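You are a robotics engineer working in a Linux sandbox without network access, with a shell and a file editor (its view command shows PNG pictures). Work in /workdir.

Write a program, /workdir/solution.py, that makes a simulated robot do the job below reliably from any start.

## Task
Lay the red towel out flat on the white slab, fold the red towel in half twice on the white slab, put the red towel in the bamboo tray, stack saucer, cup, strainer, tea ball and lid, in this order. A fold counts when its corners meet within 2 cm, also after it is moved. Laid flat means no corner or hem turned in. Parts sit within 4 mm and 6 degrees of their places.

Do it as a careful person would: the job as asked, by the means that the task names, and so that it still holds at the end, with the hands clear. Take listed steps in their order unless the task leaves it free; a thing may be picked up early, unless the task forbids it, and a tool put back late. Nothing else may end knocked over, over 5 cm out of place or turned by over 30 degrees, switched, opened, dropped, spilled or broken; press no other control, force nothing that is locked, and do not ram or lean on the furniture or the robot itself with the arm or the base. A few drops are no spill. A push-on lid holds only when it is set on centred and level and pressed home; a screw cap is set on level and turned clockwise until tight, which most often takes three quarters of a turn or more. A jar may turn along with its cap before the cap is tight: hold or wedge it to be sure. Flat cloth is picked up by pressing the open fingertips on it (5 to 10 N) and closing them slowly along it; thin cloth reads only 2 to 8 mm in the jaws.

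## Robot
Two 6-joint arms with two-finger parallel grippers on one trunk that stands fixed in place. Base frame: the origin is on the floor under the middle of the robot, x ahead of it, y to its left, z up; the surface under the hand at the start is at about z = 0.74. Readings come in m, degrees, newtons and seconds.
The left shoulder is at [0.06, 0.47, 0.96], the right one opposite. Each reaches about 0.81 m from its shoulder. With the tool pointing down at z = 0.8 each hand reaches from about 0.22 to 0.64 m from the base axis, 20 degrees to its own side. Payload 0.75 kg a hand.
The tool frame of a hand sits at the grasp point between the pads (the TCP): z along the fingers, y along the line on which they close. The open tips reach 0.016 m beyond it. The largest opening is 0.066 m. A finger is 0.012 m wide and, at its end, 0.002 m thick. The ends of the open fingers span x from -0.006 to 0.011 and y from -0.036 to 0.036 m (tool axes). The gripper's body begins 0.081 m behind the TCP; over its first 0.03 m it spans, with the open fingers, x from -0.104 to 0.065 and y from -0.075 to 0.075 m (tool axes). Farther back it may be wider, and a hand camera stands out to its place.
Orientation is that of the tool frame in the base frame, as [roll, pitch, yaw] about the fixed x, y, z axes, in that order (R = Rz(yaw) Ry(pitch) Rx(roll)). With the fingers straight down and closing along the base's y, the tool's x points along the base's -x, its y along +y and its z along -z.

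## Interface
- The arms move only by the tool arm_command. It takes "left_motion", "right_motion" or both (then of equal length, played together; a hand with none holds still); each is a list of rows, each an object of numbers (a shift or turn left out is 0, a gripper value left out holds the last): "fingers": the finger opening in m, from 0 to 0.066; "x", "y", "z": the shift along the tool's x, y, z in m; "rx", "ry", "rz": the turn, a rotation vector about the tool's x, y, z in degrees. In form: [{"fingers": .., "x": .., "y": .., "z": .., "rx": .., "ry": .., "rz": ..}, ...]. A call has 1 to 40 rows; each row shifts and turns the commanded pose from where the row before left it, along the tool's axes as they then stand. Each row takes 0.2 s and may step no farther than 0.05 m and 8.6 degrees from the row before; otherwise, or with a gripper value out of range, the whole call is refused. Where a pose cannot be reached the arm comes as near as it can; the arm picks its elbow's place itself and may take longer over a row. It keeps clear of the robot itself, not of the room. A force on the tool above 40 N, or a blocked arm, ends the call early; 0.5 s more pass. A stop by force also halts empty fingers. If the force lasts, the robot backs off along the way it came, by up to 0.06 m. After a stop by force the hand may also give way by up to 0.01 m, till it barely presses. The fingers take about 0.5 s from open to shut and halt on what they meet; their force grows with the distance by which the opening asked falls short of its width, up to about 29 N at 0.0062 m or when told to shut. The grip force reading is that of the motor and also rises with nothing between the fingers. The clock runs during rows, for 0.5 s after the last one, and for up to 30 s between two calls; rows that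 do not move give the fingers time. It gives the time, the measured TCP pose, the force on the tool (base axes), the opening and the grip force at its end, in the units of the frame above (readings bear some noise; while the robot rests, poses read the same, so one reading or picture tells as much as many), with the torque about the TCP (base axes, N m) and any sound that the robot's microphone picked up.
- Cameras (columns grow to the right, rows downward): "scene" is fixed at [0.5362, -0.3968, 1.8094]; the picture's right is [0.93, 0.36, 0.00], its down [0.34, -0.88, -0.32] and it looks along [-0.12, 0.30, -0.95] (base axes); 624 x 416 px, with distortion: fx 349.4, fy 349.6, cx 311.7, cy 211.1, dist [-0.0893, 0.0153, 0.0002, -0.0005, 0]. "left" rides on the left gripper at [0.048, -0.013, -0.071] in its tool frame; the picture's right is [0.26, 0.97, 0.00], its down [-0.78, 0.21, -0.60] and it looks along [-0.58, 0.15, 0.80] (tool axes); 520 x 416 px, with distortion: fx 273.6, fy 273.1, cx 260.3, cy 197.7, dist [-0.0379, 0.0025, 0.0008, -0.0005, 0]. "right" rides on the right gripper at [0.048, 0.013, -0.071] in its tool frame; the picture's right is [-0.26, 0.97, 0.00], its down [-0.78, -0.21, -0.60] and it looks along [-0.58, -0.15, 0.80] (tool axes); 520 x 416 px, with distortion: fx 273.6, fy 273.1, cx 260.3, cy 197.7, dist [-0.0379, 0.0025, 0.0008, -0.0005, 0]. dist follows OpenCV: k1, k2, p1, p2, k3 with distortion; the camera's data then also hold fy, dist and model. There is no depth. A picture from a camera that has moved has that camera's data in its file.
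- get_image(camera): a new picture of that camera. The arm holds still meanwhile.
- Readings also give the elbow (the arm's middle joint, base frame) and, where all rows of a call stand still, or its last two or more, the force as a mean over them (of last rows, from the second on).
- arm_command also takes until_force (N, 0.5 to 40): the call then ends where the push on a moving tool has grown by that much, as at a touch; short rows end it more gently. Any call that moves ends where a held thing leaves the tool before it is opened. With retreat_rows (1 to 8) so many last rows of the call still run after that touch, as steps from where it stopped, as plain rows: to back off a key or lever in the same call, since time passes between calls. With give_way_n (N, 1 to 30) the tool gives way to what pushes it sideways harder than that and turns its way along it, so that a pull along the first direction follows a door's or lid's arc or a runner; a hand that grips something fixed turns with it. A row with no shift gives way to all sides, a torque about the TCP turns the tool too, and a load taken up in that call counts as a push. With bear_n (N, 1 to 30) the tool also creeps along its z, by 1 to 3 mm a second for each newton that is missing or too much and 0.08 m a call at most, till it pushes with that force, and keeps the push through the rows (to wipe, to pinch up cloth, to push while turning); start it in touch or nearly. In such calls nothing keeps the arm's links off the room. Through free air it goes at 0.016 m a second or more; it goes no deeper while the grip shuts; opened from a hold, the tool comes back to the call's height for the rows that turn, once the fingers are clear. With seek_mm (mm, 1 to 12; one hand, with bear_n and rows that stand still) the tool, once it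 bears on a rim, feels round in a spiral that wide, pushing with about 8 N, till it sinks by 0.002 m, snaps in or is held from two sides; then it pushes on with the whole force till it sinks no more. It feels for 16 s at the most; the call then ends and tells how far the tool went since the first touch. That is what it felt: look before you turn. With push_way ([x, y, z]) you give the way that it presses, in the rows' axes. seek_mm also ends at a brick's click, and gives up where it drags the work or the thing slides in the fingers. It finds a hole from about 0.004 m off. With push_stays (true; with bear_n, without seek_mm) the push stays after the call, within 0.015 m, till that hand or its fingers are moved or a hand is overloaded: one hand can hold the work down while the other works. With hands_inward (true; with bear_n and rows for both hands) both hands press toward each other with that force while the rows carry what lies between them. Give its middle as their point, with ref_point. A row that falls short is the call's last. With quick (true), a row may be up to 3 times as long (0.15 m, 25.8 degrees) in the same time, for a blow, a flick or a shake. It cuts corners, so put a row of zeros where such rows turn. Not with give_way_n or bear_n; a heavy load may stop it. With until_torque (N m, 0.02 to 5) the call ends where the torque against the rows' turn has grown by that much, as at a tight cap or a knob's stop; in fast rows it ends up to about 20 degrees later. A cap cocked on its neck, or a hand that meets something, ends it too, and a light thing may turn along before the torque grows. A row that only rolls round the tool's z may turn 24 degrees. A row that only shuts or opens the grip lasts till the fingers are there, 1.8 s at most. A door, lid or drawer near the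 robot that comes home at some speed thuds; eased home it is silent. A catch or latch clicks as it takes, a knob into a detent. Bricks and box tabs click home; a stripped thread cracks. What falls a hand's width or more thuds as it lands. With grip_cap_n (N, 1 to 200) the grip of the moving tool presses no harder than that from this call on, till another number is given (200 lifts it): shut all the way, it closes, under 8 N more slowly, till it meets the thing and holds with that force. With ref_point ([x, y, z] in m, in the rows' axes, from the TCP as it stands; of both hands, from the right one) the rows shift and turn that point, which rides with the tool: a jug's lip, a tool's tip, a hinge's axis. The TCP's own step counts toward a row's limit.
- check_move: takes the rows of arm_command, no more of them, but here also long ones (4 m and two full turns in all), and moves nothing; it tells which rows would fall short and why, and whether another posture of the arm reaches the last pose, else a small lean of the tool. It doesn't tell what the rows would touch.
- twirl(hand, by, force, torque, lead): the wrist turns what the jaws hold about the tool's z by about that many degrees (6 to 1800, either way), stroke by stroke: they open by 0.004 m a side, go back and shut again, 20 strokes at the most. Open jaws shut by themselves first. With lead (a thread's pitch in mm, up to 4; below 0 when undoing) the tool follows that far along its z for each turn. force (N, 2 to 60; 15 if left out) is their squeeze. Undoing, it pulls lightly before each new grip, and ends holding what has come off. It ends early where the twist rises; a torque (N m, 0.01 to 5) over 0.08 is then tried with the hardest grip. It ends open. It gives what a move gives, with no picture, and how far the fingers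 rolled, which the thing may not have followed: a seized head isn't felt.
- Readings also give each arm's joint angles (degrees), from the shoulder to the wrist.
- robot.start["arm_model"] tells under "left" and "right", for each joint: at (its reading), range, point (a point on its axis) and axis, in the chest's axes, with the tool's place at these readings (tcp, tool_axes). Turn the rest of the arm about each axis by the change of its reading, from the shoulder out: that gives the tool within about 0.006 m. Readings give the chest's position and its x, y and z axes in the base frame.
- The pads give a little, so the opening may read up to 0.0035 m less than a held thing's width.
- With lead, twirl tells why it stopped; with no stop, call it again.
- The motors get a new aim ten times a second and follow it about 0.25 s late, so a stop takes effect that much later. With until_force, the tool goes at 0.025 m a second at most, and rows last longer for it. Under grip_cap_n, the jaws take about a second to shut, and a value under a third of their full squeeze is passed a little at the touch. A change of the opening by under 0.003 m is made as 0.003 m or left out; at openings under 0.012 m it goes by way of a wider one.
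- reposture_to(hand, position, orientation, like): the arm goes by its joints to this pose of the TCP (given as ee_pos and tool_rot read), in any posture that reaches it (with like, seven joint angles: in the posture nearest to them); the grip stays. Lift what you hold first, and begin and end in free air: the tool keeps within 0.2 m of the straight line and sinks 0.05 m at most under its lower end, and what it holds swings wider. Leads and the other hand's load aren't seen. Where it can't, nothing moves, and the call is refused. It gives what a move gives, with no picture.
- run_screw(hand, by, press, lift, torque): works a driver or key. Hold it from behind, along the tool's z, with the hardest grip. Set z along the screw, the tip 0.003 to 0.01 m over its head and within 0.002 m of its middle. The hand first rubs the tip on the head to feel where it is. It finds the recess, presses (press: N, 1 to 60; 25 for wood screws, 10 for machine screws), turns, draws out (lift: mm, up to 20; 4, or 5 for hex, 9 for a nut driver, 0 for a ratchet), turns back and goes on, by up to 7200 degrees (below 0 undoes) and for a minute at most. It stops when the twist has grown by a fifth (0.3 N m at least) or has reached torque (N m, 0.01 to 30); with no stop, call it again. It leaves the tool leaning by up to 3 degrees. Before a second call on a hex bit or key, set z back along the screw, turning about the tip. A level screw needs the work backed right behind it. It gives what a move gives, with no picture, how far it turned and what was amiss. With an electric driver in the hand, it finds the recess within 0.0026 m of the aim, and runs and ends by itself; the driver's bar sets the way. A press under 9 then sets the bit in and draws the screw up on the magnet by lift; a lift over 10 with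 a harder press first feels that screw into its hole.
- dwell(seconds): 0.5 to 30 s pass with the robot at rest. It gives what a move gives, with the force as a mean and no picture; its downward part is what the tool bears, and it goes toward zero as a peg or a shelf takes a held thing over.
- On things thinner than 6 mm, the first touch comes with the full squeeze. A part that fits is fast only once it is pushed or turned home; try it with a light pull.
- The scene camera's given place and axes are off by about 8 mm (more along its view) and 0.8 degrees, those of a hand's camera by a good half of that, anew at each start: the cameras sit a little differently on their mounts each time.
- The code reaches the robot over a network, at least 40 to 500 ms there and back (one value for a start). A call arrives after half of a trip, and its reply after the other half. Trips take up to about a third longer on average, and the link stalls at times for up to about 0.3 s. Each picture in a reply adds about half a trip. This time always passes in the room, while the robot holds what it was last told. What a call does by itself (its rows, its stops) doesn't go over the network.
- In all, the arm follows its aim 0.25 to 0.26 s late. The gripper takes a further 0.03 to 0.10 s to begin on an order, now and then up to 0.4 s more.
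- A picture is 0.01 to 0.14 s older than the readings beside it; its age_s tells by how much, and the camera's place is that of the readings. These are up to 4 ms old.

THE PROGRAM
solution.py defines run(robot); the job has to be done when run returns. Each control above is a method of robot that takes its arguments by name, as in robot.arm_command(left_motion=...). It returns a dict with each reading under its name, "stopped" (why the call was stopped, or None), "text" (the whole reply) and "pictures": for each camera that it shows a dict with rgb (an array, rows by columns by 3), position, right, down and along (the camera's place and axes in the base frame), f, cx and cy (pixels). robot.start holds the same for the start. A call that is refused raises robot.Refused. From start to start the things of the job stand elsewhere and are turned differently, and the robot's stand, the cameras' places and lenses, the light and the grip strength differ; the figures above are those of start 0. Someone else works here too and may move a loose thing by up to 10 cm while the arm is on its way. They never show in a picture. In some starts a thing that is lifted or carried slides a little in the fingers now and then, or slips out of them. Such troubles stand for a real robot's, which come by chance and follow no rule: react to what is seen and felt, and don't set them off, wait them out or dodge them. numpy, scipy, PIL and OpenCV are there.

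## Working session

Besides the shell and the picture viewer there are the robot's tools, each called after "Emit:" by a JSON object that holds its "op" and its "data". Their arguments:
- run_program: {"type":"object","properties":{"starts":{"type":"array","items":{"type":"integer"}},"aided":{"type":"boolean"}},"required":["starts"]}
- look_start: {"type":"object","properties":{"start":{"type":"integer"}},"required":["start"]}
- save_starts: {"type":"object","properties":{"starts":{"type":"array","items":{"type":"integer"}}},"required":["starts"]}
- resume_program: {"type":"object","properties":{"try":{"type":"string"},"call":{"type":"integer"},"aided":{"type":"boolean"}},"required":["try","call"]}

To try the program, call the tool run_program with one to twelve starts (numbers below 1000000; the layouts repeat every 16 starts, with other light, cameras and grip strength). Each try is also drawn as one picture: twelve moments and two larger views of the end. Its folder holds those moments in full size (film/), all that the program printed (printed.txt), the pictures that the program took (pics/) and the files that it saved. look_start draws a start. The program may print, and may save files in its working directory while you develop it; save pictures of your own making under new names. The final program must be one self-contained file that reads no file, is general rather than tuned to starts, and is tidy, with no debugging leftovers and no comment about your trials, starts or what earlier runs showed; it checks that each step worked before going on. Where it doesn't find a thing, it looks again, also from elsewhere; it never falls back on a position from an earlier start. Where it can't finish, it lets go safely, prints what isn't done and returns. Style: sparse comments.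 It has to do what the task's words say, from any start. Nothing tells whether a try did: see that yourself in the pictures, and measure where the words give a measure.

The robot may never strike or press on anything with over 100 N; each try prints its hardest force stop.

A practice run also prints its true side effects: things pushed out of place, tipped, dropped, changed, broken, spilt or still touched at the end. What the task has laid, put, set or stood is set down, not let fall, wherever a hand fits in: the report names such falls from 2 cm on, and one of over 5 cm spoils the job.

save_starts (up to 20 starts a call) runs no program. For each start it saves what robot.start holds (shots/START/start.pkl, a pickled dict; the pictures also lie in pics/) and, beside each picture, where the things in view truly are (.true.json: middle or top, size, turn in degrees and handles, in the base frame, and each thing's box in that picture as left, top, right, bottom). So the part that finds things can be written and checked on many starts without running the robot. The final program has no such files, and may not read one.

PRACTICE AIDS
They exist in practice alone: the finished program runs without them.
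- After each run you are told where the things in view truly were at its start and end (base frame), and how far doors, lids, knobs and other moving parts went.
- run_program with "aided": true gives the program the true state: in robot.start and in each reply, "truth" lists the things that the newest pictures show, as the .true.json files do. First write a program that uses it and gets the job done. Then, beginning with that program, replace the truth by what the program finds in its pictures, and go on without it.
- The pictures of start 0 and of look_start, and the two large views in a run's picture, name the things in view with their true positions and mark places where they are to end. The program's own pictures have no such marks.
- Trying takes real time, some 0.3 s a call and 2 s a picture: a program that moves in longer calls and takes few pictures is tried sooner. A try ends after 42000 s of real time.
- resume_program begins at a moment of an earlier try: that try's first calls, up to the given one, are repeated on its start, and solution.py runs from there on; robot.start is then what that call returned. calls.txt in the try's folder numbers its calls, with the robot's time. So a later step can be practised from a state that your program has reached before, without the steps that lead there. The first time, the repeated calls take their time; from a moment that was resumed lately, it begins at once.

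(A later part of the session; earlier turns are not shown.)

```bash
cd /workdir && cat src/cam.py src/calib.py src/cloth.py
```

```text
# ---------------------------------------------------------------- cameras

class View:
    """A picture with the place and axes that its camera really had."""

    def __init__(self, picture, hand=None):
        self.rgb, self.hand = picture['rgb'], hand
        self.K = np.array([[picture['f'], 0, picture['cx']], [0, picture.get('fy', picture['f']), picture['cy']], [0, 0, 1.0]])
        self.lens = np.array(picture.get('dist', np.zeros(5)), float)
        u, _, v = np.linalg.svd(np.array([picture['right'], picture['down'], picture['along']], float).T)
        self.p, self.R = np.array(picture['position'], float), u @ v
        self.f = self.K[0, 0]

    def pixels(self, points):
        c = (np.asarray(points, float) - self.p) @ self.R
        depth = np.where(c[..., 2] > 1e-3, c[..., 2], np.nan)
        x, y = c[..., 0] / depth, c[..., 1] / depth
        k1, k2, p1, p2, k3 = self.lens
        r = x * x + y * y
        r = np.where(r < 2.5, r, np.nan)
        s = 1 + r * (k1 + r * (k2 + r * k3))
        u, v = x * s + 2 * p1 * x * y + p2 * (r + 2 * x * x), y * s + p1 * (r + 2 * y * y) + 2 * p2 * x * y
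        return np.nan_to_num(np.stack([u * self.K[0, 0] + self.K[0, 2], v * self.K[1, 1] + self.K[1, 2]], -1), nan=-1e4)

    def sights(self, pixels):
        """Lines of sight in the camera's own axes."""
        pixels = np.asarray(pixels, float).reshape(-1, 1, 2)
        if not len(pixels):
            return np.zeros((0, 3))
        stop = (cv2.TERM_CRITERIA_COUNT, 20, 0)
        flat = cv2.undistortPointsIter(pixels, self.K, self.lens, None, None, stop).reshape(-1, 2)
        return np.c_[flat, np.ones(len(flat))]

    def on_plane(self, pixels, z):
        rays = self.sights(pixels) @ self.R.T
        return self.p + rays * ((z - self.p[2]) / np.minimum(rays[:, 2], -1e-3))[:, None]

    def within(self, pixels, margin=2):
        h, w = self.rgb.shape[:2]
        return np.all((pixels >= margin) & (pixels <= np.array([w, h]) - 1 - margin), -1)


def sample(image, pixels):
    pixels = np.asarray(pixels, float)
    if image.ndim == 3:
        return np.stack([sample(image[..., k], pixels) for k in range(image.shape[2])], -1)
    return ndimage.map_coordinates(image, [pixels[..., 1], pixels[..., 0]], order=1, mode='nearest')


def edge_points(image, least):
    """Sub-pixel edge points of a smooth one-channel image, with normals toward the brighter side."""
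    gx, gy = cv2.Sobel(image, cv2.CV_32F, 1, 0) / 8, cv2.Sobel(image, cv2.CV_32F, 0, 1) / 8
    size = np.hypot(gx, gy)
    ys, xs = np.nonzero(size[4:-4, 4:-4] > least)
    ys, xs = ys + 4, xs + 4
    points, mid = np.c_[xs, ys].astype(float), size[ys, xs]
    normals = np.c_[gx[ys, xs], gy[ys, xs]] / mid[:, None]
    back, front = sample(size, points - normals), sample(size, points + normals)
    crest = (mid >= back) & (mid > front)
    shift = 0.5 * (back - front) / np.minimum(back - 2 * mid + front, -1e-6)
    return (points + shift[:, None] * normals)[crest], normals[crest]


def bamboo(rgb):
    r, g, b = np.moveaxis(rgb, -1, 0)
    return (g - b > 1.02 * (r - g)) & (g - b > 0.15 * g) & (r > 0.98 * g) & (r > 0.3)


def slab_edges(view):
    """Points where white borders on wood, and the normals toward the white."""
    rgb = cv2.GaussianBlur(view.rgb.astype(np.float32), (0, 0), 1.0) + 1
    points, normals = edge_points(np.ascontiguousarray(rgb[..., 2]), 7)
    white, wood = sample(rgb, points + 3.5 * normals), sample(rgb, points - 3.5 * normals)
    r, g, b = (wood / white).T
    keep = (white[:, 2] > 100) & (white[:, 0] < 1.3 * white[:, 2]) & (wood[:, 0] > 55)
    keep &= (r > 1.3 * b) & (r < 2.6 * b) & (r > 1.15 * g) & (r < 1.7 * g) & (g > 1.1 * b)
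    for way in (3.5, 6, 9, 13, 18):
        keep &= ~bamboo(sample(rgb, points - way * normals) / white)
    return points[keep], normals[keep]


def rectangle(centre, yaw, size, z):
    """Corners, counter-clockwise from the near right one."""
    signs = np.array([[-1, -1], [1, -1], [1, 1], [-1, 1]]) * np.asarray(size) / 2
    return at(centre, z) + np.c_[signs, np.zeros(4)] @ about_z(yaw).T


def find_slab(view, z):
    """Rough centre and yaw of the slab: its edge points vote for them."""
    points, normals = slab_edges(view)
    spots = view.on_plane(points, z)[:, :2]
    along = view.on_plane(points + normals[:, ::-1] * [1, -1], z)[:, :2] - spots
    inward = view.on_plane(points + normals, z)[:, :2] - spots
    across = along[:, ::-1] * [1, -1] / np.linalg.norm(along, axis=1)[:, None]
    across *= np.sign(np.sum(across * inward, 1))[:, None]
    grid = np.stack(np.meshgrid(np.arange(0.2, 0.8, 0.008), np.arange(-0.4, 0.4, 0.008)), -1).reshape(-1, 2)
    best = (0, None, 0)
    for yaw in np.radians(np.arange(-20, 21, 2)):
        axes, votes = about_z(yaw)[:2, :2], np.zeros(len(grid))
        local, facing, centres = spots @ axes, across @ axes, grid @ axes
        for k in (0, 1):
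            for sign in (-1, 1):
                own = local[facing[:, k] * -sign > 0.95][::2]
                near = np.abs(own[:, k] - centres[:, k, None] - sign * SLAB[k] / 2) < 0.008
                near &= np.abs(own[:, 1 - k] - centres[:, 1 - k, None]) < SLAB[1 - k] / 2
                votes += np.sqrt(near.sum(1))
        if votes.max() > best[0]:
            best = (votes.max(), grid[votes.argmax()], yaw)
    return best[1:] if best[0] > 10 else None


def off_line(p, R, sights, a, b):
    """Angle by which each sight misses the line from a to b, and the line's normal in the picture."""
    normal = R.T @ np.cross(b - p, a - p)
    normal /= np.hypot(normal[0], normal[1])
    return sights @ normal, normal[:2]


def robust_fit(misses, z, scale, rounds=2):
    """Gauss-Newton on misses(z) with outliers played down; z is in units of its prior spread."""
    for _ in range(rounds):
        r = misses(z)
        J = np.array([(misses(z + 1e-3 * e) - r) / 1e-3 for e in np.eye(len(z))]).T
        w = 1 / (scale ** 2 + r ** 2)
        z = z - np.linalg.solve(J.T @ (J * w[:, None]) + np.eye(len(z)), J.T @ (w * r) + z)
    return z


def some(indices, most):
    return indices[np.linspace(0, len(indices) - 1, min(len(indices), most)).astype(int)]


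def finger_lines():
    """Outline of the open fingers' ends in tool axes, as the hand camera sees it."""
    lines = [((14.0, 14.7, -14.0), (7.9, 1.9, 16.0)), ((8.35, 0, 15.8), (-2.2, 0, 15.9)), ((-2.2, 0, 15.9), (-11.9, 2.7, -14.0))]
    return [[(np.array(p) / 1000 + [0, OPEN / 2, 0]) * [1, side, 1] for p in line[::side]] for side in (-1, 1) for line in lines]


def calibrate(rig, scene, shots):
    """Fits joint offsets, camera mounts and the slab's place to the slab's edges and the fingers' outline."""
    found = find_slab(scene, rig.table)
    if found is None:
        raise Trouble('the white slab was not found')
    arm = np.r_[0.015, 0.008, 0.008, 0.035, 0.02, 0.05, [0.007] * 3, [0.006] * 3, 0.3, [0.003] * 3]
    prior = np.r_[0.03, 0.03, 0.03, 0.01, 0.0005, 0.0005, [0.01] * 3, [0.015] * 3, 0.3, arm, arm]
    own = {rig.left: slice(13, 29), rig.right: slice(29, 45)}
    mounts, outlines = {}, {}
    for h in rig.hands:
        view, q = next((v, q) for v, q in shots if v.hand is h)
        _, _, tcp, R = h.links(q)
        mounts[h] = (R.T @ (view.p - tcp), R.T @ view.R)
        backdrop = np.max([v.rgb.max(2) for v, _ in shots if v.hand is h], 0).astype(np.float32)
        points, normals = edge_points(cv2.GaussianBlur(backdrop, (0, 0), 1.0), 15)
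        outlines[h] = (view, view.sights(points), -normals)
    sources = [(v, q, (v, v.sights(e[0]), e[1])) for v, q in [(scene, None)] + shots for e in [slab_edges(v)]]

    def mount(x, h):
        return mounts[h][0] + x[own[h]][6:9], turned(x[own[h]][9:12]) @ mounts[h][1]

    def corners(x):
        return rectangle(found[0] + x[:2], found[1] + x[2], SLAB + x[4:6], rig.table + x[3])

    def cases(x):
        """Camera place and axes, the edge shift of its optics, the lines it sees and its edge points."""
        c = corners(x)
        sides = list(zip(c, np.roll(c, -1, 0)))
        for view, q, edges in sources:
            if q is None:
                yield view.p + x[6:9], turned(x[9:12]) @ view.R, x[12], sides, edges
            else:
                y, (p, R) = x[own[view.hand]], mount(x, view.hand)
                _, _, tcp, Rt = view.hand.links(q + y[:6])
                yield tcp + y[13:] + Rt @ p, Rt @ R, y[12], sides, edges
        for h in rig.hands:
            yield *mount(x, h), 0.0, FINGER, outlines[h]

    z = np.zeros(len(prior))
    for gate, scale in ((45, 10), (25, 5), (12, 2), (5, 1), (2.5, 0.6), (1.5, 0.5)):
        picks = []
        for k, (p, R, _, lines, (view, sights, normals)) in enumerate(cases(z * prior)):
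            picks.append([])
            for j, (a, b) in enumerate(lines):
                miss, normal = off_line(p, R, sights, a, b)
                rays = sights @ R.T
                across = np.cross(rays, np.cross(b - a, a - p))
                along = (across @ (p - a)) / (across @ (b - a) + 1e-12)
                fits = np.nonzero((np.abs(miss) * view.f < gate) & (normals @ normal > 0.95) & (along > 0.04) & (along < 0.96))[0]
                if len(fits) >= 8 and (k < len(sources) or gate < 20):
                    picks[-1].append((j, sights[some(fits, 20 if k < len(sources) else 8)]))

        def misses(z):
            return np.concatenate([off_line(p, R, sights, *lines[j])[0] * edges[0].f - shift
                                   for (p, R, shift, lines, edges), pick in zip(cases(z * prior), picks) for j, sights in pick])

        z = robust_fit(misses, z, scale)
    x, left = z * prior, misses(z)
    for h in rig.hands:
        seen = sum(len(pick) for (v, _, _), pick in zip(sources, picks) if v.hand is h)
        if seen < 10 or np.median(np.abs(left)) > 0.5:
            raise Trouble('the cameras could not be matched to the slab')
    for h in rig.hands:
        h.offset, h.shift, h.mount = x[own[h]][:6], x[own[h]][13:], mount(x, h)
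    for h in (None, *rig.hands):
        views = [v for v, _, _ in sources if v.hand is h]
        whites = [sample(v.rgb.astype(np.float32), points + 5 * normals) for v in views for points, normals in [slab_edges(v)]]
        rig.white[h] = np.median(np.concatenate(whites), 0)
    for h in rig.hands:
        dark = np.max([v.rgb.max(2) for v, _ in shots if v.hand is h], 0) < 0.5 * rig.white[h].max()
        parts = ndimage.label(dark)[0]
        h.fingers = ndimage.binary_dilation(ndimage.binary_fill_holes(np.isin(parts, parts[-1]) & dark), iterations=4)
    rig.scene = (scene.p + x[6:9], turned(x[9:12]) @ scene.R)
    scene.p, scene.R = rig.scene
    rig.slab, rig.slab_yaw = corners(x).mean(0), found[1] + x[2]
    rig.table = rig.slab[2]
    rig.report = (x, left, [len(p) for p in picks])


FINGER = finger_lines()
SURVEY = [(0.26, 0.22, 1.08, -20, 0), (0.52, 0.24, 1.02, -125, 0), (0.33, 0.17, 0.93, -45, 0),
          (0.36, 0.30, 1.03, -50, -18), (0.42, 0.15, 1.0, -80, 25), (0.27, 0.20, 1.0, 15, 0)]


def park(rig, hands=None):
    goals = {h: ([0.27, 0.5 * h.side, 1.03], tool(0), OPEN) for h in hands or rig.hands}
    if any(np.linalg.norm(h.tip - goal[0]) > 0.03 for h, goal in goals.items()):
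        rig.go(goals)


def survey(rig):
    park(rig)
    scene, shots = rig.look(), []
    for x, y, z, yaw, tilt in SURVEY:
        rig.go({h: ([x, y * h.side, z], tool(yaw * h.side, tilt)) for h in rig.hands}, rest=1)
        shots += [(rig.look(h), h.q) for h in rig.hands]
    calibrate(rig, scene, shots)
    return scene, shots


# ---------------------------------------------------------------- seeing the towel

def redness(rgb):
    r, g, b = np.moveaxis(rgb, -1, 0)
    return (r - g - 1.35 * np.maximum(g - b, 0)) / (r + 0.08)


class Top:
    """What a view shows of a level square, as seen from above: rows run along x, columns along y."""

    def __init__(self, view, centre, half, step):
        self.view, self.step, self.origin = view, step, np.asarray(centre, float) - [half, half, 0]
        n = int(2 * half / step)
        pixels = view.pixels(self.places(np.stack(np.meshgrid(np.arange(n), np.arange(n)), -1))).astype(np.float32)
        self.rgb = cv2.remap(view.rgb, pixels, None, cv2.INTER_LINEAR).astype(np.float32) / view.white
        self.seen = cv2.remap(view.clear, pixels, None, cv2.INTER_NEAREST) > 0

    @cached_property
    def open(self):
        return self.shaped(self.seen, cv2.MORPH_ERODE, 0.008)

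    @cached_property
    def red(self):
        return redness(self.rgb)

    @cached_property
    def cloth(self):
        pink = self.shaped((self.red > 0.075) & (self.rgb[..., 0] - self.rgb[..., 1] > 0.03) & self.seen, cv2.MORPH_OPEN, 0.002)
        red = self.shaped(pink & (self.red > 0.3), cv2.MORPH_OPEN, 0.004)
        return ndimage.binary_fill_holes(ndimage.binary_propagation(red, mask=self.shaped(pink, cv2.MORPH_CLOSE, 0.012)))

    @cached_property
    def points(self):
        return self.places(np.argwhere(self.cloth)[:, ::-1])

    @cached_property
    def rim(self):
        """Points of the cloth's outline where it is in plain view."""
        return np.concatenate([line[self.value(self.open, line) > 0.99] for line in self.outlines()] + [np.zeros((0, 3))])

    def shaped(self, mask, how, width):
        n = int(width / self.step) | 1
        disc = cv2.getStructuringElement(cv2.MORPH_ELLIPSE, (n, n))
        return cv2.morphologyEx(mask.astype(np.uint8), how, disc, borderType=cv2.BORDER_CONSTANT, borderValue=0) > 0

    def places(self, pixels):
        pixels = np.asarray(pixels, float)
        return self.origin + self.step * np.stack([pixels[..., 1], pixels[..., 0], 0 * pixels[..., 0]], -1)

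    def pixels(self, places):
        return (np.asarray(places, float) - self.origin)[..., 1::-1] / self.step

    def value(self, image, places):
        return sample(image.astype(np.float32), self.pixels(places))

    def outlines(self):
        """Of each piece of cloth, counter-clockwise, a point a millimetre."""
        for line in cv2.findContours(self.cloth.astype(np.uint8), cv2.RETR_EXTERNAL, cv2.CHAIN_APPROX_NONE)[0]:
            if cv2.contourArea(line) * self.step ** 2 > 5e-4:
                line = self.places(ndimage.gaussian_filter1d(line[:, 0].astype(float), 0.8, axis=0, mode='wrap'))
                line = np.r_[line, line[:1]]
                way = np.r_[0, np.cumsum(np.linalg.norm(np.diff(line, axis=0), axis=1))]
                yield np.array([np.interp(np.arange(0, way[-1], 0.001), way, k) for k in line.T]).T

    def grain(self, places):
        """Heading of the stripes there, up to a quarter turn, and how clear it is."""
        smooth = cv2.GaussianBlur(self.red, (0, 0), 0.0008 / self.step)
        slope = self.value(cv2.Sobel(smooth, -1, 0, 1), places) + 1j * self.value(cv2.Sobel(smooth, -1, 1, 0), places)
        total = np.sum(slope ** 4 / (np.abs(slope) ** 2 + 1e-9))
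        return np.degrees(np.angle(total)) / 4, abs(total) / (np.sum(np.abs(slope) ** 2) + 1e-9)


def tips_of(top):
    """The outline's pointed places, the sharpest first, each with the way that it points."""
    found = []
    for line in top.outlines():
        ahead, behind = np.roll(line, -28, 0) - line, np.roll(line, 28, 0) - line
        angle = np.degrees(np.arctan2(np.cross(ahead, behind)[:, 2], np.sum(ahead * behind, 1))) % 360
        peaks = (angle < 160) & (angle == ndimage.minimum_filter1d(angle, 35, mode='wrap'))
        found += [(angle[k], line[k], -unit(ahead[k] + behind[k])) for k in np.nonzero(peaks)[0]]
    return [tip[1:] for tip in sorted(found, key=lambda tip: tip[0])]


def box_of(top):
    """Corners of the least rectangle round the cloth, counter-clockwise."""
    box = np.array([at(p, top.origin[2]) for p in cv2.boxPoints(cv2.minAreaRect(top.points[:, :2].astype(np.float32)))])
    return box if np.cross(box[1] - box[0], box[2] - box[1])[2] > 0 else box[::-1]


def fit_corner(top, guess, yaw, side, reach=0.1):
    """The right angle near guess at the left (side 1) or right end of an edge from which the cloth lies toward about yaw.

    Gives its point, that heading, and how much of its legs is seen."""
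    spots = top.rim[np.linalg.norm(top.rim - guess, axis=1) < 0.2] - guess
    steps = np.arange(-0.06, 0.06, 0.001)
    best = (0.0, guess, yaw)
    for a in yaw + np.arange(-26, 27, 2):
        axes = np.array([direction(a), direction(a - 90 * side)])
        s, t = (spots @ axes.T).T
        ds, dt = s - steps[:, None], t - steps[:, None]
        near = [np.clip(1 - np.abs(d) / 0.003, 0, 1) for d in (ds, dt)]
        rear, flank = near[0] @ between(dt, 0, reach).T, between(ds, 0, 0.045) @ near[1].T
        beyond = between(ds, -0.03, -0.004) @ between(dt, -0.02, 0.04).T + between(ds, -0.004, 0.03) @ between(dt, -0.02, -0.004).T
        score = np.sqrt(rear * flank) - 0.5 * beyond
        i, j = np.unravel_index(score.argmax(), score.shape)
        if score[i, j] > best[0]:
            best = (score[i, j], at(guess + np.array([steps[i], steps[j]]) @ axes, guess[2]), a)
    return best[1], best[2], best[0]


def between(values, low, high):
    return ((values > low) & (values < high)).astype(float)
```

```bash
cd /workdir && cat src/towel.py src/flat.py src/tray.py src/e40.py src/e44.py
```

```text
# ---------------------------------------------------------------- handling the towel

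LONG, SHORT = 0.39, 0.27
BITE = 0.022        # how far inside a corner the fingers close


def holds(h):
    return 0.0007 < h.gap < 0.016


def other(rig, h):
    return rig.right if h is rig.left else rig.left


def nearest_x(rig):
    return max(rig.slab[0] - 0.2, 0.245)


def has_room(rig, points):
    """Whether a hand there keeps clear of the robot's stand and the tea things."""
    return (points[..., 0] > nearest_x(rig) - 0.015) & (points[..., 1] < rig.slab[1] + 0.2)


def carry(h, p, tilt=0.0, yaw=None):
    p = np.array(p, float)
    return p, h.lean(p, yaw, tilt)


def draw(rig, path, **options):
    """Moves hands that hold the towel through these poses. Raises Slip if one loses it."""
    for _ in range(3):
        played = rig.go({h: [poses[h] for poses in path] for h in path[0]}, **options)
        if not all(holds(h) for h in path[0]):
            print('   SLIP', [(h.gap, h.tip) for h in path[0]])
            raise Slip
        if played:
            break
        path = path[int(np.argmin([sum(np.linalg.norm(h.tip - poses[h][0]) for h in poses) for poses in path])):]


def overview(rig, tag=''):
    top = Top(rig.look(None, tag), rig.slab + [0, -0.1, 0.001], 0.56, 0.002)
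    if not top.cloth.any():
        raise Trouble('the towel was not found')
    tell(rig, tag)
    return top


def hover(rig, h, p):
    """A close view of that spot."""
    rig.go({h: (*carry(h, at(p, rig.table + 0.12)), OPEN)})
    return Top(rig.look(h, 'hover'), at(p, rig.table + 0.001), 0.15, 0.001)


def pinch(rig, poses):
    """Gathers the cloth with the fingertips on the table, and eases off to shut them."""
    rig.go({h: [(p + 0.05 * UP, R, OPEN), (p + 0.012 * UP, R)] for h, (p, R) in poses.items()})
    rig.settle(poses, 0.002)
    rig.go({h: (p - 0.002 * UP, R) for h, (p, R) in poses.items()}, step=0.005, free=False)
    down = {h: h.aim for h in poses}
    e1 = {h: h.tip - poses[h][0] for h in poses}
    for _ in range(3):
        rows = int(max(h.gap for h in poses) / 0.009) + 1
        if rig.send({h: [(h.pushing(-UP), w) for w in [None, *np.linspace(h.gap, 0.014, rows + 1)[1:]]] for h in poses}, free=False):
            break
    for _ in range(3):
        if rig.send({h: [(down[h], 0)] * 2 for h in poses}, free=False):
            break
    for h in poses: print('  pinch', h.name, poses[h][0][:2], 'tilt %.0f' % np.degrees(np.arccos(-poses[h][1][2, 2])), 'down', (e1[h] * 1000).round(1), 'shut', ((h.tip - poses[h][0]) * 1000).round(1), 'gap', h.gap, 't', rig.last['clock'])
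    return all(holds(h) for h in poses)


def let_go(rig, hands):
    rig.go({h: [(None, None, max(h.gap, 0.012)), (None, None, max(h.gap, 0.024)), (h.tip + 0.05 * UP,),
                (*carry(h, at(h.tip, max(h.tip[2] + 0.05, rig.table + 0.12))), OPEN)] for h in hands}, step=0.02)


def on_edge(rig, middle, yaw, height, apart, lean=18, turn=45):
    """Both hands at the corners of an edge that runs across the heading yaw. Where it is short, the left hand's motor faces out."""
    short = apart < 0.185
    spots = {h: at(middle + h.side * apart / 2 * direction(yaw + 90), rig.table + height) for h in rig.hands}
    return {h: (p, h.ease(p, tool(yaw - turn * h.side, lean * short, 180 * (short and h is rig.left)), 1.5)) for h, p in spots.items()}


def edge_between(left, right):
    """Middle, heading into the cloth and width."""
    return (left + right) / 2, heading(left - right) - 90, dist(left, right)


def see_corner(rig, h, guess, yaw, tag='corner'):
    point, inward, legs = fit_corner(Top(rig.look(h, tag), at(guess, rig.table + 0.002), 0.13, 0.0008), guess, yaw, h.side)
    print('   ', tag, h.name, (point * 1000).round()[:2], 'yaw %.0f legs %.0f' % (inward, legs))
    return point, inward, legs


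def take_edge(rig, ends, bite):
    """Grips the two corners of an edge through all layers. Gives its middle, heading and width."""
    middle, yaw, width = edge_between(*ends)
    spots = {h: at(middle + 0.015 * direction(yaw) + h.side * max(width / 2, 0.088) * direction(yaw + 90), rig.table + 0.09) for h in rig.hands}
    rig.go({h: (p, h.ease(p, tool(yaw)), OPEN) for h, p in spots.items()}, rest=1)
    middle, yaw, width = edge_between(*(see_corner(rig, h, end, yaw)[0] for h, end in zip(rig.hands, ends)))
    inset = 0.707 * bite
    poses = on_edge(rig, middle + inset * direction(yaw), yaw, 0.0, width - 2 * inset, 0)
    aside = {h: p + 0.09 * UP + 0.04 * h.side * direction(yaw + 90) for h, (p, R) in poses.items()}
    rig.go({h: [(p,), (p, h.ease(p, poses[h][1], 1))] for h, p in aside.items()}, turn=7)
    if not pinch(rig, poses):
        raise Slip
    return middle, yaw, width


def peel(rig, edge, path):
    """Lifts the gripped edge by this path of (way ahead, height), taut from the first on. Gives the hands' distance."""
    middle, yaw, width = edge
    draw(rig, [on_edge(rig, middle + 0.035 * direction(yaw), yaw, 0.06, width - 0.021)], step=0.01, free=False)
    apart = dist(rig.left.tip, rig.right.tip) + 0.008
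    print('   peel width %.3f apart %.3f' % (width, apart))
    draw(rig, [on_edge(rig, middle + ahead * direction(yaw), yaw, height, apart) for ahead, height in path], step=0.02, free=False)
    return apart


def bear(rig, forces):
    """Has these hands, whose fingertips are at the table, press on it."""
    rig.send({h: [(h.pushing(-force * UP), None)] * 2 for h, force in forces.items()}, free=False)


def slide(rig, start, goal, spots):
    """Moves the towel from start to goal (centre, heading) under fingertips pressed on each hand's spot (ahead, left)."""
    def poses(share, height):
        centre, yaw = (a + share * (b - a) for a, b in zip(start, goal))
        places = {h: at(centre + ahead * direction(yaw) + left * direction(yaw + 90), rig.table + height) for h, (ahead, left) in spots.items()}
        return {h: (*carry(h, p, 0, yaw - (start[1] + goal[1]) / 2 - 45 * h.side), 0.03) for h, p in places.items()}

    for height in (0.08, 0.015):
        rig.go(poses(0, height))
    rig.go(poses(0, -0.004), step=0.006, free=False)
    rig.go({h: [poses(share, -0.004)[h] for share in (0.33, 0.67, 1)] for h in spots}, step=0.01, free=False)
    rig.go(poses(1, 0.06), step=0.015)


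# ---------------------------------------------------------------- laying the towel flat

DIAGONAL = float(np.hypot(LONG, SHORT))


def lane(rig):
    """Where the middle between the hands keeps clear of the tea things."""
    return rig.slab[1] - 0.04


def end_of(rig, top, way):
    """The cloth's farthest point that way with room for a hand, and the way into the cloth from there."""
    cloth = top.points
    free = cloth[has_room(rig, cloth)]
    if not len(free):
        raise Slip
    point = free[np.argmax(free @ way)]
    return point, unit(cloth[np.linalg.norm(cloth - point, axis=1) < 0.045].mean(0) - point)


def straddling(rig, h, p, inward):
    """A pose with the fingertips level, on both sides of the line from p inward as nearly as the arm can."""
    p = at(p, rig.table)
    off = wrap(heading(inward) - h.bearing(p), 180)
    for share in np.linspace(1, 0, 10):
        yaw = h.bearing(p) + share * off
        tilt = h.tilt_for(p, yaw)
        if tilt is not None and (abs(tilt) <= 20 or share == 0):
            return p, tool(yaw, tilt)
    print('   out of reach', p)
    raise Slip


def nearer_hand(rig, p):
    return min(rig.hands, key=lambda h: dist(h.shoulder, p))


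def take_end(rig, h, guess, way):
    """Grips the cloth at its farthest point that way."""
    for bite in (BITE, BITE + 0.01, BITE + 0.02):
        for _ in range(4):
            top = hover(rig, h, guess)
            point, inward = end_of(rig, top, way)
            guess, moved = point, dist(point, guess)
            if moved < 0.03:
                break
        print('   end', point[:2], from_corner(rig, point))
        if pinch(rig, {h: straddling(rig, h, point + bite * inward, inward)}):
            return
        let_go(rig, [h])
    raise Slip


def take_tip(rig, top):
    """Grips the likeliest corner within reach. Gives the hand."""
    ends = [(end_of(rig, top, way)[0], way) for way in (-direction(20), -direction(-20))]
    for point, way in tips_of(top) + ends:
        h = nearer_hand(rig, point)
        if has_room(rig, point) and dist(point - BITE * way, h.shoulder) < 0.66:
            break
    take_end(rig, h, point, way)
    return h


def hang(rig, h, spot):
    """Lets the towel hang free over that spot, and has the other hand see how long it is."""
    eye = other(rig, h)
    post = np.array([0.3, 0.44 * eye.side, 0.95])
    rig.go({eye: (post, eye.ease(post, tool(heading(spot - post), 35)), OPEN)})
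    draw(rig, [{h: carry(h, p, tilt)} for p, tilt in ((at(h.tip, max(h.tip[2], rig.table + 0.15)), 15),
                                                      (at((h.tip + spot) / 2, rig.table + 0.47), 35), (spot + 0.49 * UP, 45))], rest=4)
    view = rig.look(eye, 'hang')
    down, aside = np.mgrid[0.15:0.49:0.002, -0.09:0.09:0.002]
    pixels = view.pixels(h.tip - down[..., None] * UP + aside[..., None] * direction(heading(h.tip - view.p) + 90))
    red = (redness(sample(view.rgb / view.white, pixels)) > 0.3) & view.within(pixels)
    length = down[ndimage.binary_opening(red, iterations=2)].max(initial=0.24)
    t = truth(rig, reply=rig.seen); print('  hangs %.3f' % length, from_corner(rig, h.tip), t and round(h.tip[2] - min(c[2] for c in t['own_corners']), 3))
    return min(length, DIAGONAL - BITE)


def take_tail(rig, h):
    """Draws the hanging towel's lowest corner out on the table, where the other hand takes it. Gives how long it hung."""
    near = np.array([nearest_x(rig) + 0.03, min(-0.16 * h.side, rig.slab[1] + 0.19), rig.table])
    far = at([near[0] + 0.12, min(near[1] + 0.35 * h.side, rig.slab[1] + 0.17)], rig.table)
    length, way = hang(rig, h, near), unit(near - far)
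    draw(rig, [{h: carry(h, near + share * (far - near) + (length - sunk) * UP, tilt)} for share, sunk, tilt in
               ((0, -0.02, 45), (0.32, 0.025, 40), (0.74, 0.11, 35), (1, 0.2, 35))], step=0.02)
    take_end(rig, other(rig, h), far + 0.23 * way, way)
    return length


def abreast(rig, ahead, height, width, tilt):
    return {h: carry(h, [nearest_x(rig) + ahead, min(lane(rig), 0) + h.side * width / 2, rig.table + height], tilt, -50 * h.side) for h in rig.hands}


def spread(rig, least, most, drop):
    """Draws the towel taut between the hands, and lays it down toward the robot. Gives the hands' distance."""
    draw(rig, [{h: carry(h, at(h.tip, max(h.tip[2], rig.table + 0.14)), 10) for h in rig.hands}, abreast(rig, 0.28, drop + 0.07, least, 35)], step=0.025)
    for width in np.arange(least + 0.02, most + 0.001, 0.02):
        draw(rig, [abreast(rig, 0.28, drop + 0.07, width, 35)], step=0.006, free=False)
        if width - dist(rig.left.tip, rig.right.tip) > 0.014:
            break
    width = dist(rig.left.tip, rig.right.tip)
    print('  taut %.3f' % width, held_corners(rig))
    draw(rig, [abreast(rig, ahead, height, width - 0.006, tilt) for ahead, height, tilt in
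               ((0.34, drop + 0.025, 35), (0.25, drop - 0.03, 30), (0.18, drop - 0.09, 20), (0.09, 0.055, 10), (0.045, 0.015, 0))], step=0.02)
    return width


def peak_way(h):
    return unit([1.0, 0.6 * h.side, 0])


def upper_peak(rig, top):
    """Held by its diagonal the towel lies in two peaks. Gives the hand on the upper one's side, told by the stripes."""
    middle = at((rig.left.tip + rig.right.tip) / 2, top.origin[2])
    grain, clear = top.grain(middle + np.mgrid[0.05:0.125:0.002, -0.045:0.045:0.002, 0:1].reshape(3, -1).T)
    off = {h: abs(wrap(grain - heading(end_of(rig, top, peak_way(h))[0] - other(rig, h).tip), 90)) for h in rig.hands}
    print('  peaks grain %.0f clear %.2f' % (grain, clear), np.round(list(off.values())))
    return min(off, key=off.get)


def unfold(rig, h):
    """From any point in this hand to a towel that lies nearly flat."""
    for _ in range(5):
        if take_tail(rig, h) < DIAGONAL - 0.07:
            draw(rig, [{h: carry(h, at(h.tip, rig.table + 0.025), 20)}])
            h = other(rig, h)
        elif spread(rig, 0.36, 0.44, 0.205) > DIAGONAL - 0.06:
            break
        let_go(rig, [other(rig, h)])
    else:
        raise Slip
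    top = overview(rig, 'diagonal')
    h = upper_peak(rig, top)
    let_go(rig, [h])
    take_end(rig, h, end_of(rig, top, peak_way(h))[0], peak_way(h))
    spread(rig, 0.3, 0.38, 0.26)
    let_go(rig, rig.hands)


def stroke(rig, spots):
    """spots: hand -> (point, heading). One fingertip holds the cloth there while the other sweeps away over it."""
    def pose(h, gap, height):
        p, way = spots[h]
        yaw = h.bearing(p) + wrap(way + 90 - h.bearing(p), 180)
        R = turned(0.0015 / gap * direction(way - 90)) @ h.lean(at(p + 0.02 * direction(way), rig.table), yaw)
        return at(p + gap / 2 * direction(way), rig.table + height), R, gap

    rig.go({h: [pose(h, 0.01, 0.05), pose(h, 0.01, 0.025)] for h in spots})
    rig.go({h: pose(h, 0.01, 0) for h in spots}, step=0.009, free=False)
    tracks = {h: [] for h in spots}
    for h in spots:
        for gap in np.linspace(0.01, OPEN, 8):
            h.aim = h.inverse(*pose(h, gap, 0)[:2], h.aim + h.offset) - h.offset
            tracks[h].append((h.pushing(-2 * UP), gap))
    rig.send(tracks, free=False)
    for h in spots: print('   stroke', h.name, spots[h][0][:2], round(spots[h][1]), ((h.tip - pose(h, OPEN, 0)[0]) * 1000).round(1), h.gap)
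    rig.go({h: pose(h, OPEN, 0.05) for h in spots})


def smooth(rig):
    points, _ = corners_of(overview(rig, 'laid'))
    middle, yaw, width = edge_between(points[0], points[3])
    near = middle - SHORT * direction(yaw)
    def spot(h, aside, inside, turn):
        return near + h.side * aside * direction(yaw + 90) + inside * direction(yaw), yaw + 180 - h.side * turn
    stroke(rig, {h: spot(h, 0.135, 0.066, 0) for h in rig.hands})
    park(rig); overview(rig, 'laid')
    for aside in (-0.045, 0.045):
        stroke(rig, {rig.right: spot(rig.right, aside, 0.066, 0)})
    park(rig); overview(rig, 'laid')
    stroke(rig, {h: spot(h, 0.145, 0.05, 45) for h in rig.hands})
    stroke(rig, {h: spot(h, 0.162, 0.033, 45) for h in rig.hands})
    park(rig); overview(rig, 'laid')


def corners_of(top):
    """The outline's four corners in turn, from the far left one, and how much of each tip is missing."""
    box = box_of(top)
    yaw = wrap(heading(box[1] - box[0]), 90)
    points = np.array([fit_corner(top, top.points[np.argmin(top.points @ direction(yaw + turn - 45 * side))], yaw + turn, side)[0]
                       for turn, side in ((180, -1), (0, 1), (0, -1), (180, 1))])
    return points, np.array([np.linalg.norm(top.points - p, axis=1).min() for p in points])


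def flatten(rig):
    for _ in range(3):
        try:
            held = [h for h in rig.hands if holds(h)][:1]
            free = [h for h in rig.hands if h not in held]
            if any(h.gap < 0.06 for h in free):
                let_go(rig, free)
            park(rig, free)
            unfold(rig, held[0] if held else take_tip(rig, overview(rig, 'state')))
            park(rig)
            return smooth(rig)
        except Slip:
            pass
    raise Trouble('the towel does not lie flat')


# ---------------------------------------------------------------- the tray

TRAY, WALL = (0.26, 0.2), 0.007


def find_box(top, mask, size):
    """Centre and heading of the rectangle of this size that mask fills best, and how well (1 at most)."""
    n = len(mask)
    inner = tuple(int(round(s / top.step)) | 1 for s in size[::-1])
    outer = tuple(s + 2 * int(0.012 / top.step) for s in inner)
    best = (-1.0, None, 0.0)
    for steps in (np.arange(-88.0, 90, 4), np.arange(-3, 3.1, 0.5)):
        for yaw in best[2] + steps:
            M = cv2.getRotationMatrix2D((n / 2, n / 2), -yaw, 1)
            level = cv2.warpAffine(mask.astype(np.float32), M, (n, n))
            a, b = (cv2.boxFilter(level, -1, k, normalize=False, borderType=cv2.BORDER_CONSTANT) for k in (inner, outer))
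            score = a / np.prod(inner) - 0.5 * (b - a) / (np.prod(outer) - np.prod(inner))
            if score.max() > best[0]:
                spot = np.argwhere(score > score.max() - 0.005).mean(0)
                best = (score.max(), top.places(cv2.invertAffineTransform(M) @ [spot[1], spot[0], 1]), yaw)
    return best[1], wrap(best[2], 180), best[0]


def tray_in(view, around):
    top = Top(view, around + 0.018 * UP, 0.4, 0.003)
    wood = top.seen & bamboo(cv2.GaussianBlur(top.rgb, (0, 0), 1))
    filled = ndimage.binary_fill_holes(top.shaped(wood | top.cloth, cv2.MORPH_CLOSE, 0.012))
    filled &= ndimage.distance_transform_edt(~top.shaped(wood, cv2.MORPH_OPEN, 0.009)) * top.step < 0.09
    centre, yaw, fit = find_box(top, np.where(top.seen, filled * (1 - 0.3 * top.cloth), 0.4), TRAY)
    print('   tray', centre, yaw, round(fit, 2))
    return (at(centre, around[2]), yaw) if fit > 0.55 else None


def find_tray(rig):
    """Centre of the tray and heading of its long side."""
    h, beside = rig.right, rig.slab - [0, 0.38, 0]
    rough = tray_in(rig.look(), beside)
    spots = [rough[0] if rough else beside, beside + [0.1, -0.12, 0], beside + [0, 0.15, 0]]
    for _ in range(6):
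        spot = spots.pop(0)
        rig.go({h: (*carry(h, spot + [-0.08, 0, 0.33], 0, 0), OPEN)}, rest=1)
        found = tray_in(rig.look(h, 'tray'), spot)
        if found and dist(found[0], spot) < 0.04:
            return found
        spots = [found[0]] + spots if found else spots + [spot]
    raise Trouble('the tray was not found')


def slide_tray(rig, goal, within):
    """Draws the tray by the middle of its right rim to goal (centre, heading). Gives where it took it from."""
    h, first = rig.right, None
    for _ in range(5):
        now = find_tray(rig)
        if dist(now[0], goal[0]) < within and abs(now[1] - goal[1]) < 6:
            return first or now
        (p, R), (p2, R2) = [(c - (TRAY[1] - WALL) / 2 * direction(yaw + 90) + 0.011 * UP, tool(yaw)) for c, yaw in (now, goal)]
        rig.go({h: [(p + 0.1 * UP, R, 0.036), (p + 0.03 * UP,)]})
        rig.settle([h], 0.003)
        rig.go({h: (p,)}, step=0.012, free=False)
        rig.fingers([h], 0)
        if 0.003 < h.gap < 0.012:
            first = first or now
            rig.go({h: (p2 + 0.002 * UP, R2)}, step=0.02, turn=4, free=False)
        rig.fingers([h], 0.024)
        rig.go({h: (h.goal[0] + 0.1 * UP,)})
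    raise Trouble('the tray could not be moved')

def job(rig):
    survey(rig); park(rig)
    home = slide_tray(rig, (np.array([nearest_x(rig) + 0.182, min(-0.45, rig.slab[1] - 0.43), rig.table]), 0.0), 0.02)
    print('home', home, 'now', true_tray(rig))
    flatten(rig)
    t = truth(rig, reply=rig.seen); print('RESULT flat', t['lies_open'], t['top_z'], rig.last['clock'])

def brush(rig, h, pin, lines):
    """The other hand holds the towel down at pin while this one's fingertips graze along these lines."""
    holder = other(rig, h)
    def pose(p, height, yaw):
        p = at(p, rig.table + height)
        return p, h.ease(p, tool(yaw)), 0.04
    yaws = [h.bearing(a) - 45 * -h.side + wrap(heading(b - a) - h.bearing(a) + 45 * -h.side, 180) for a, b in lines]
    rig.go({holder: (*carry(holder, at(pin, rig.table + 0.07), 25), 0.06), h: pose(lines[0][1], 0.09, yaws[0])})
    rig.go({holder: carry(holder, at(pin, rig.table), 25)}, step=0.012, free=False)
    bear(rig, {holder: 14})
    for (a, b), yaw in zip(lines, yaws):
        rig.go({h: [pose(a, 0.045, yaw), pose(a, 0.012, yaw)]})
        rig.go({h: [pose(a, 0.0015, yaw), pose((a + b) / 2, 0.0015, yaw)]}, step=0.012, free=False)
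        mid = h.tip - h.goal[0]
        rig.go({h: [pose(b, 0.0015, yaw)]}, step=0.012, free=False)
        print('  swept', round(yaw), ((holder.tip - at(pin, rig.table)) * 1000).round(1), (mid * 1000).round(1), ((h.tip - h.goal[0]) * 1000).round(1))
        rig.go({h: pose(b, 0.045, yaw)}); corners_now(rig, 'swept')
    rig.go({holder: carry(holder, at(pin, rig.table + 0.07), 25)})

def job(rig):
    L, R = rig.hands
    resume(rig, '081')
    points, _ = corners_of(overview(rig, 'laid'))
    middle, yaw, width = edge_between(points[0], points[3])
    slide(rig, (middle, yaw), (at([nearest_x(rig) + 0.31, middle[1]], middle[2]), 0), {h: (-0.09, 0.13 * h.side) for h in rig.hands})
    park(rig)
    for h in rig.hands:
        points, _ = corners_of(overview(rig, 'laid'))
        middle, yaw, width = edge_between(points[0], points[3])
        def spot(s, t): return middle - s * direction(yaw) + t * h.side * direction(yaw + 90)
        pin = spot(0.035, -0.08); lines = []
        for t in (0.03, 0.11, 0.18):
            way = spot(SHORT, t) - pin
            lines.append((pin + 0.52 * way, pin + way + 0.02 * unit(way)))
        brush(rig, h, pin, lines[::-1]); park(rig)
    overview(rig, 'laid')
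```

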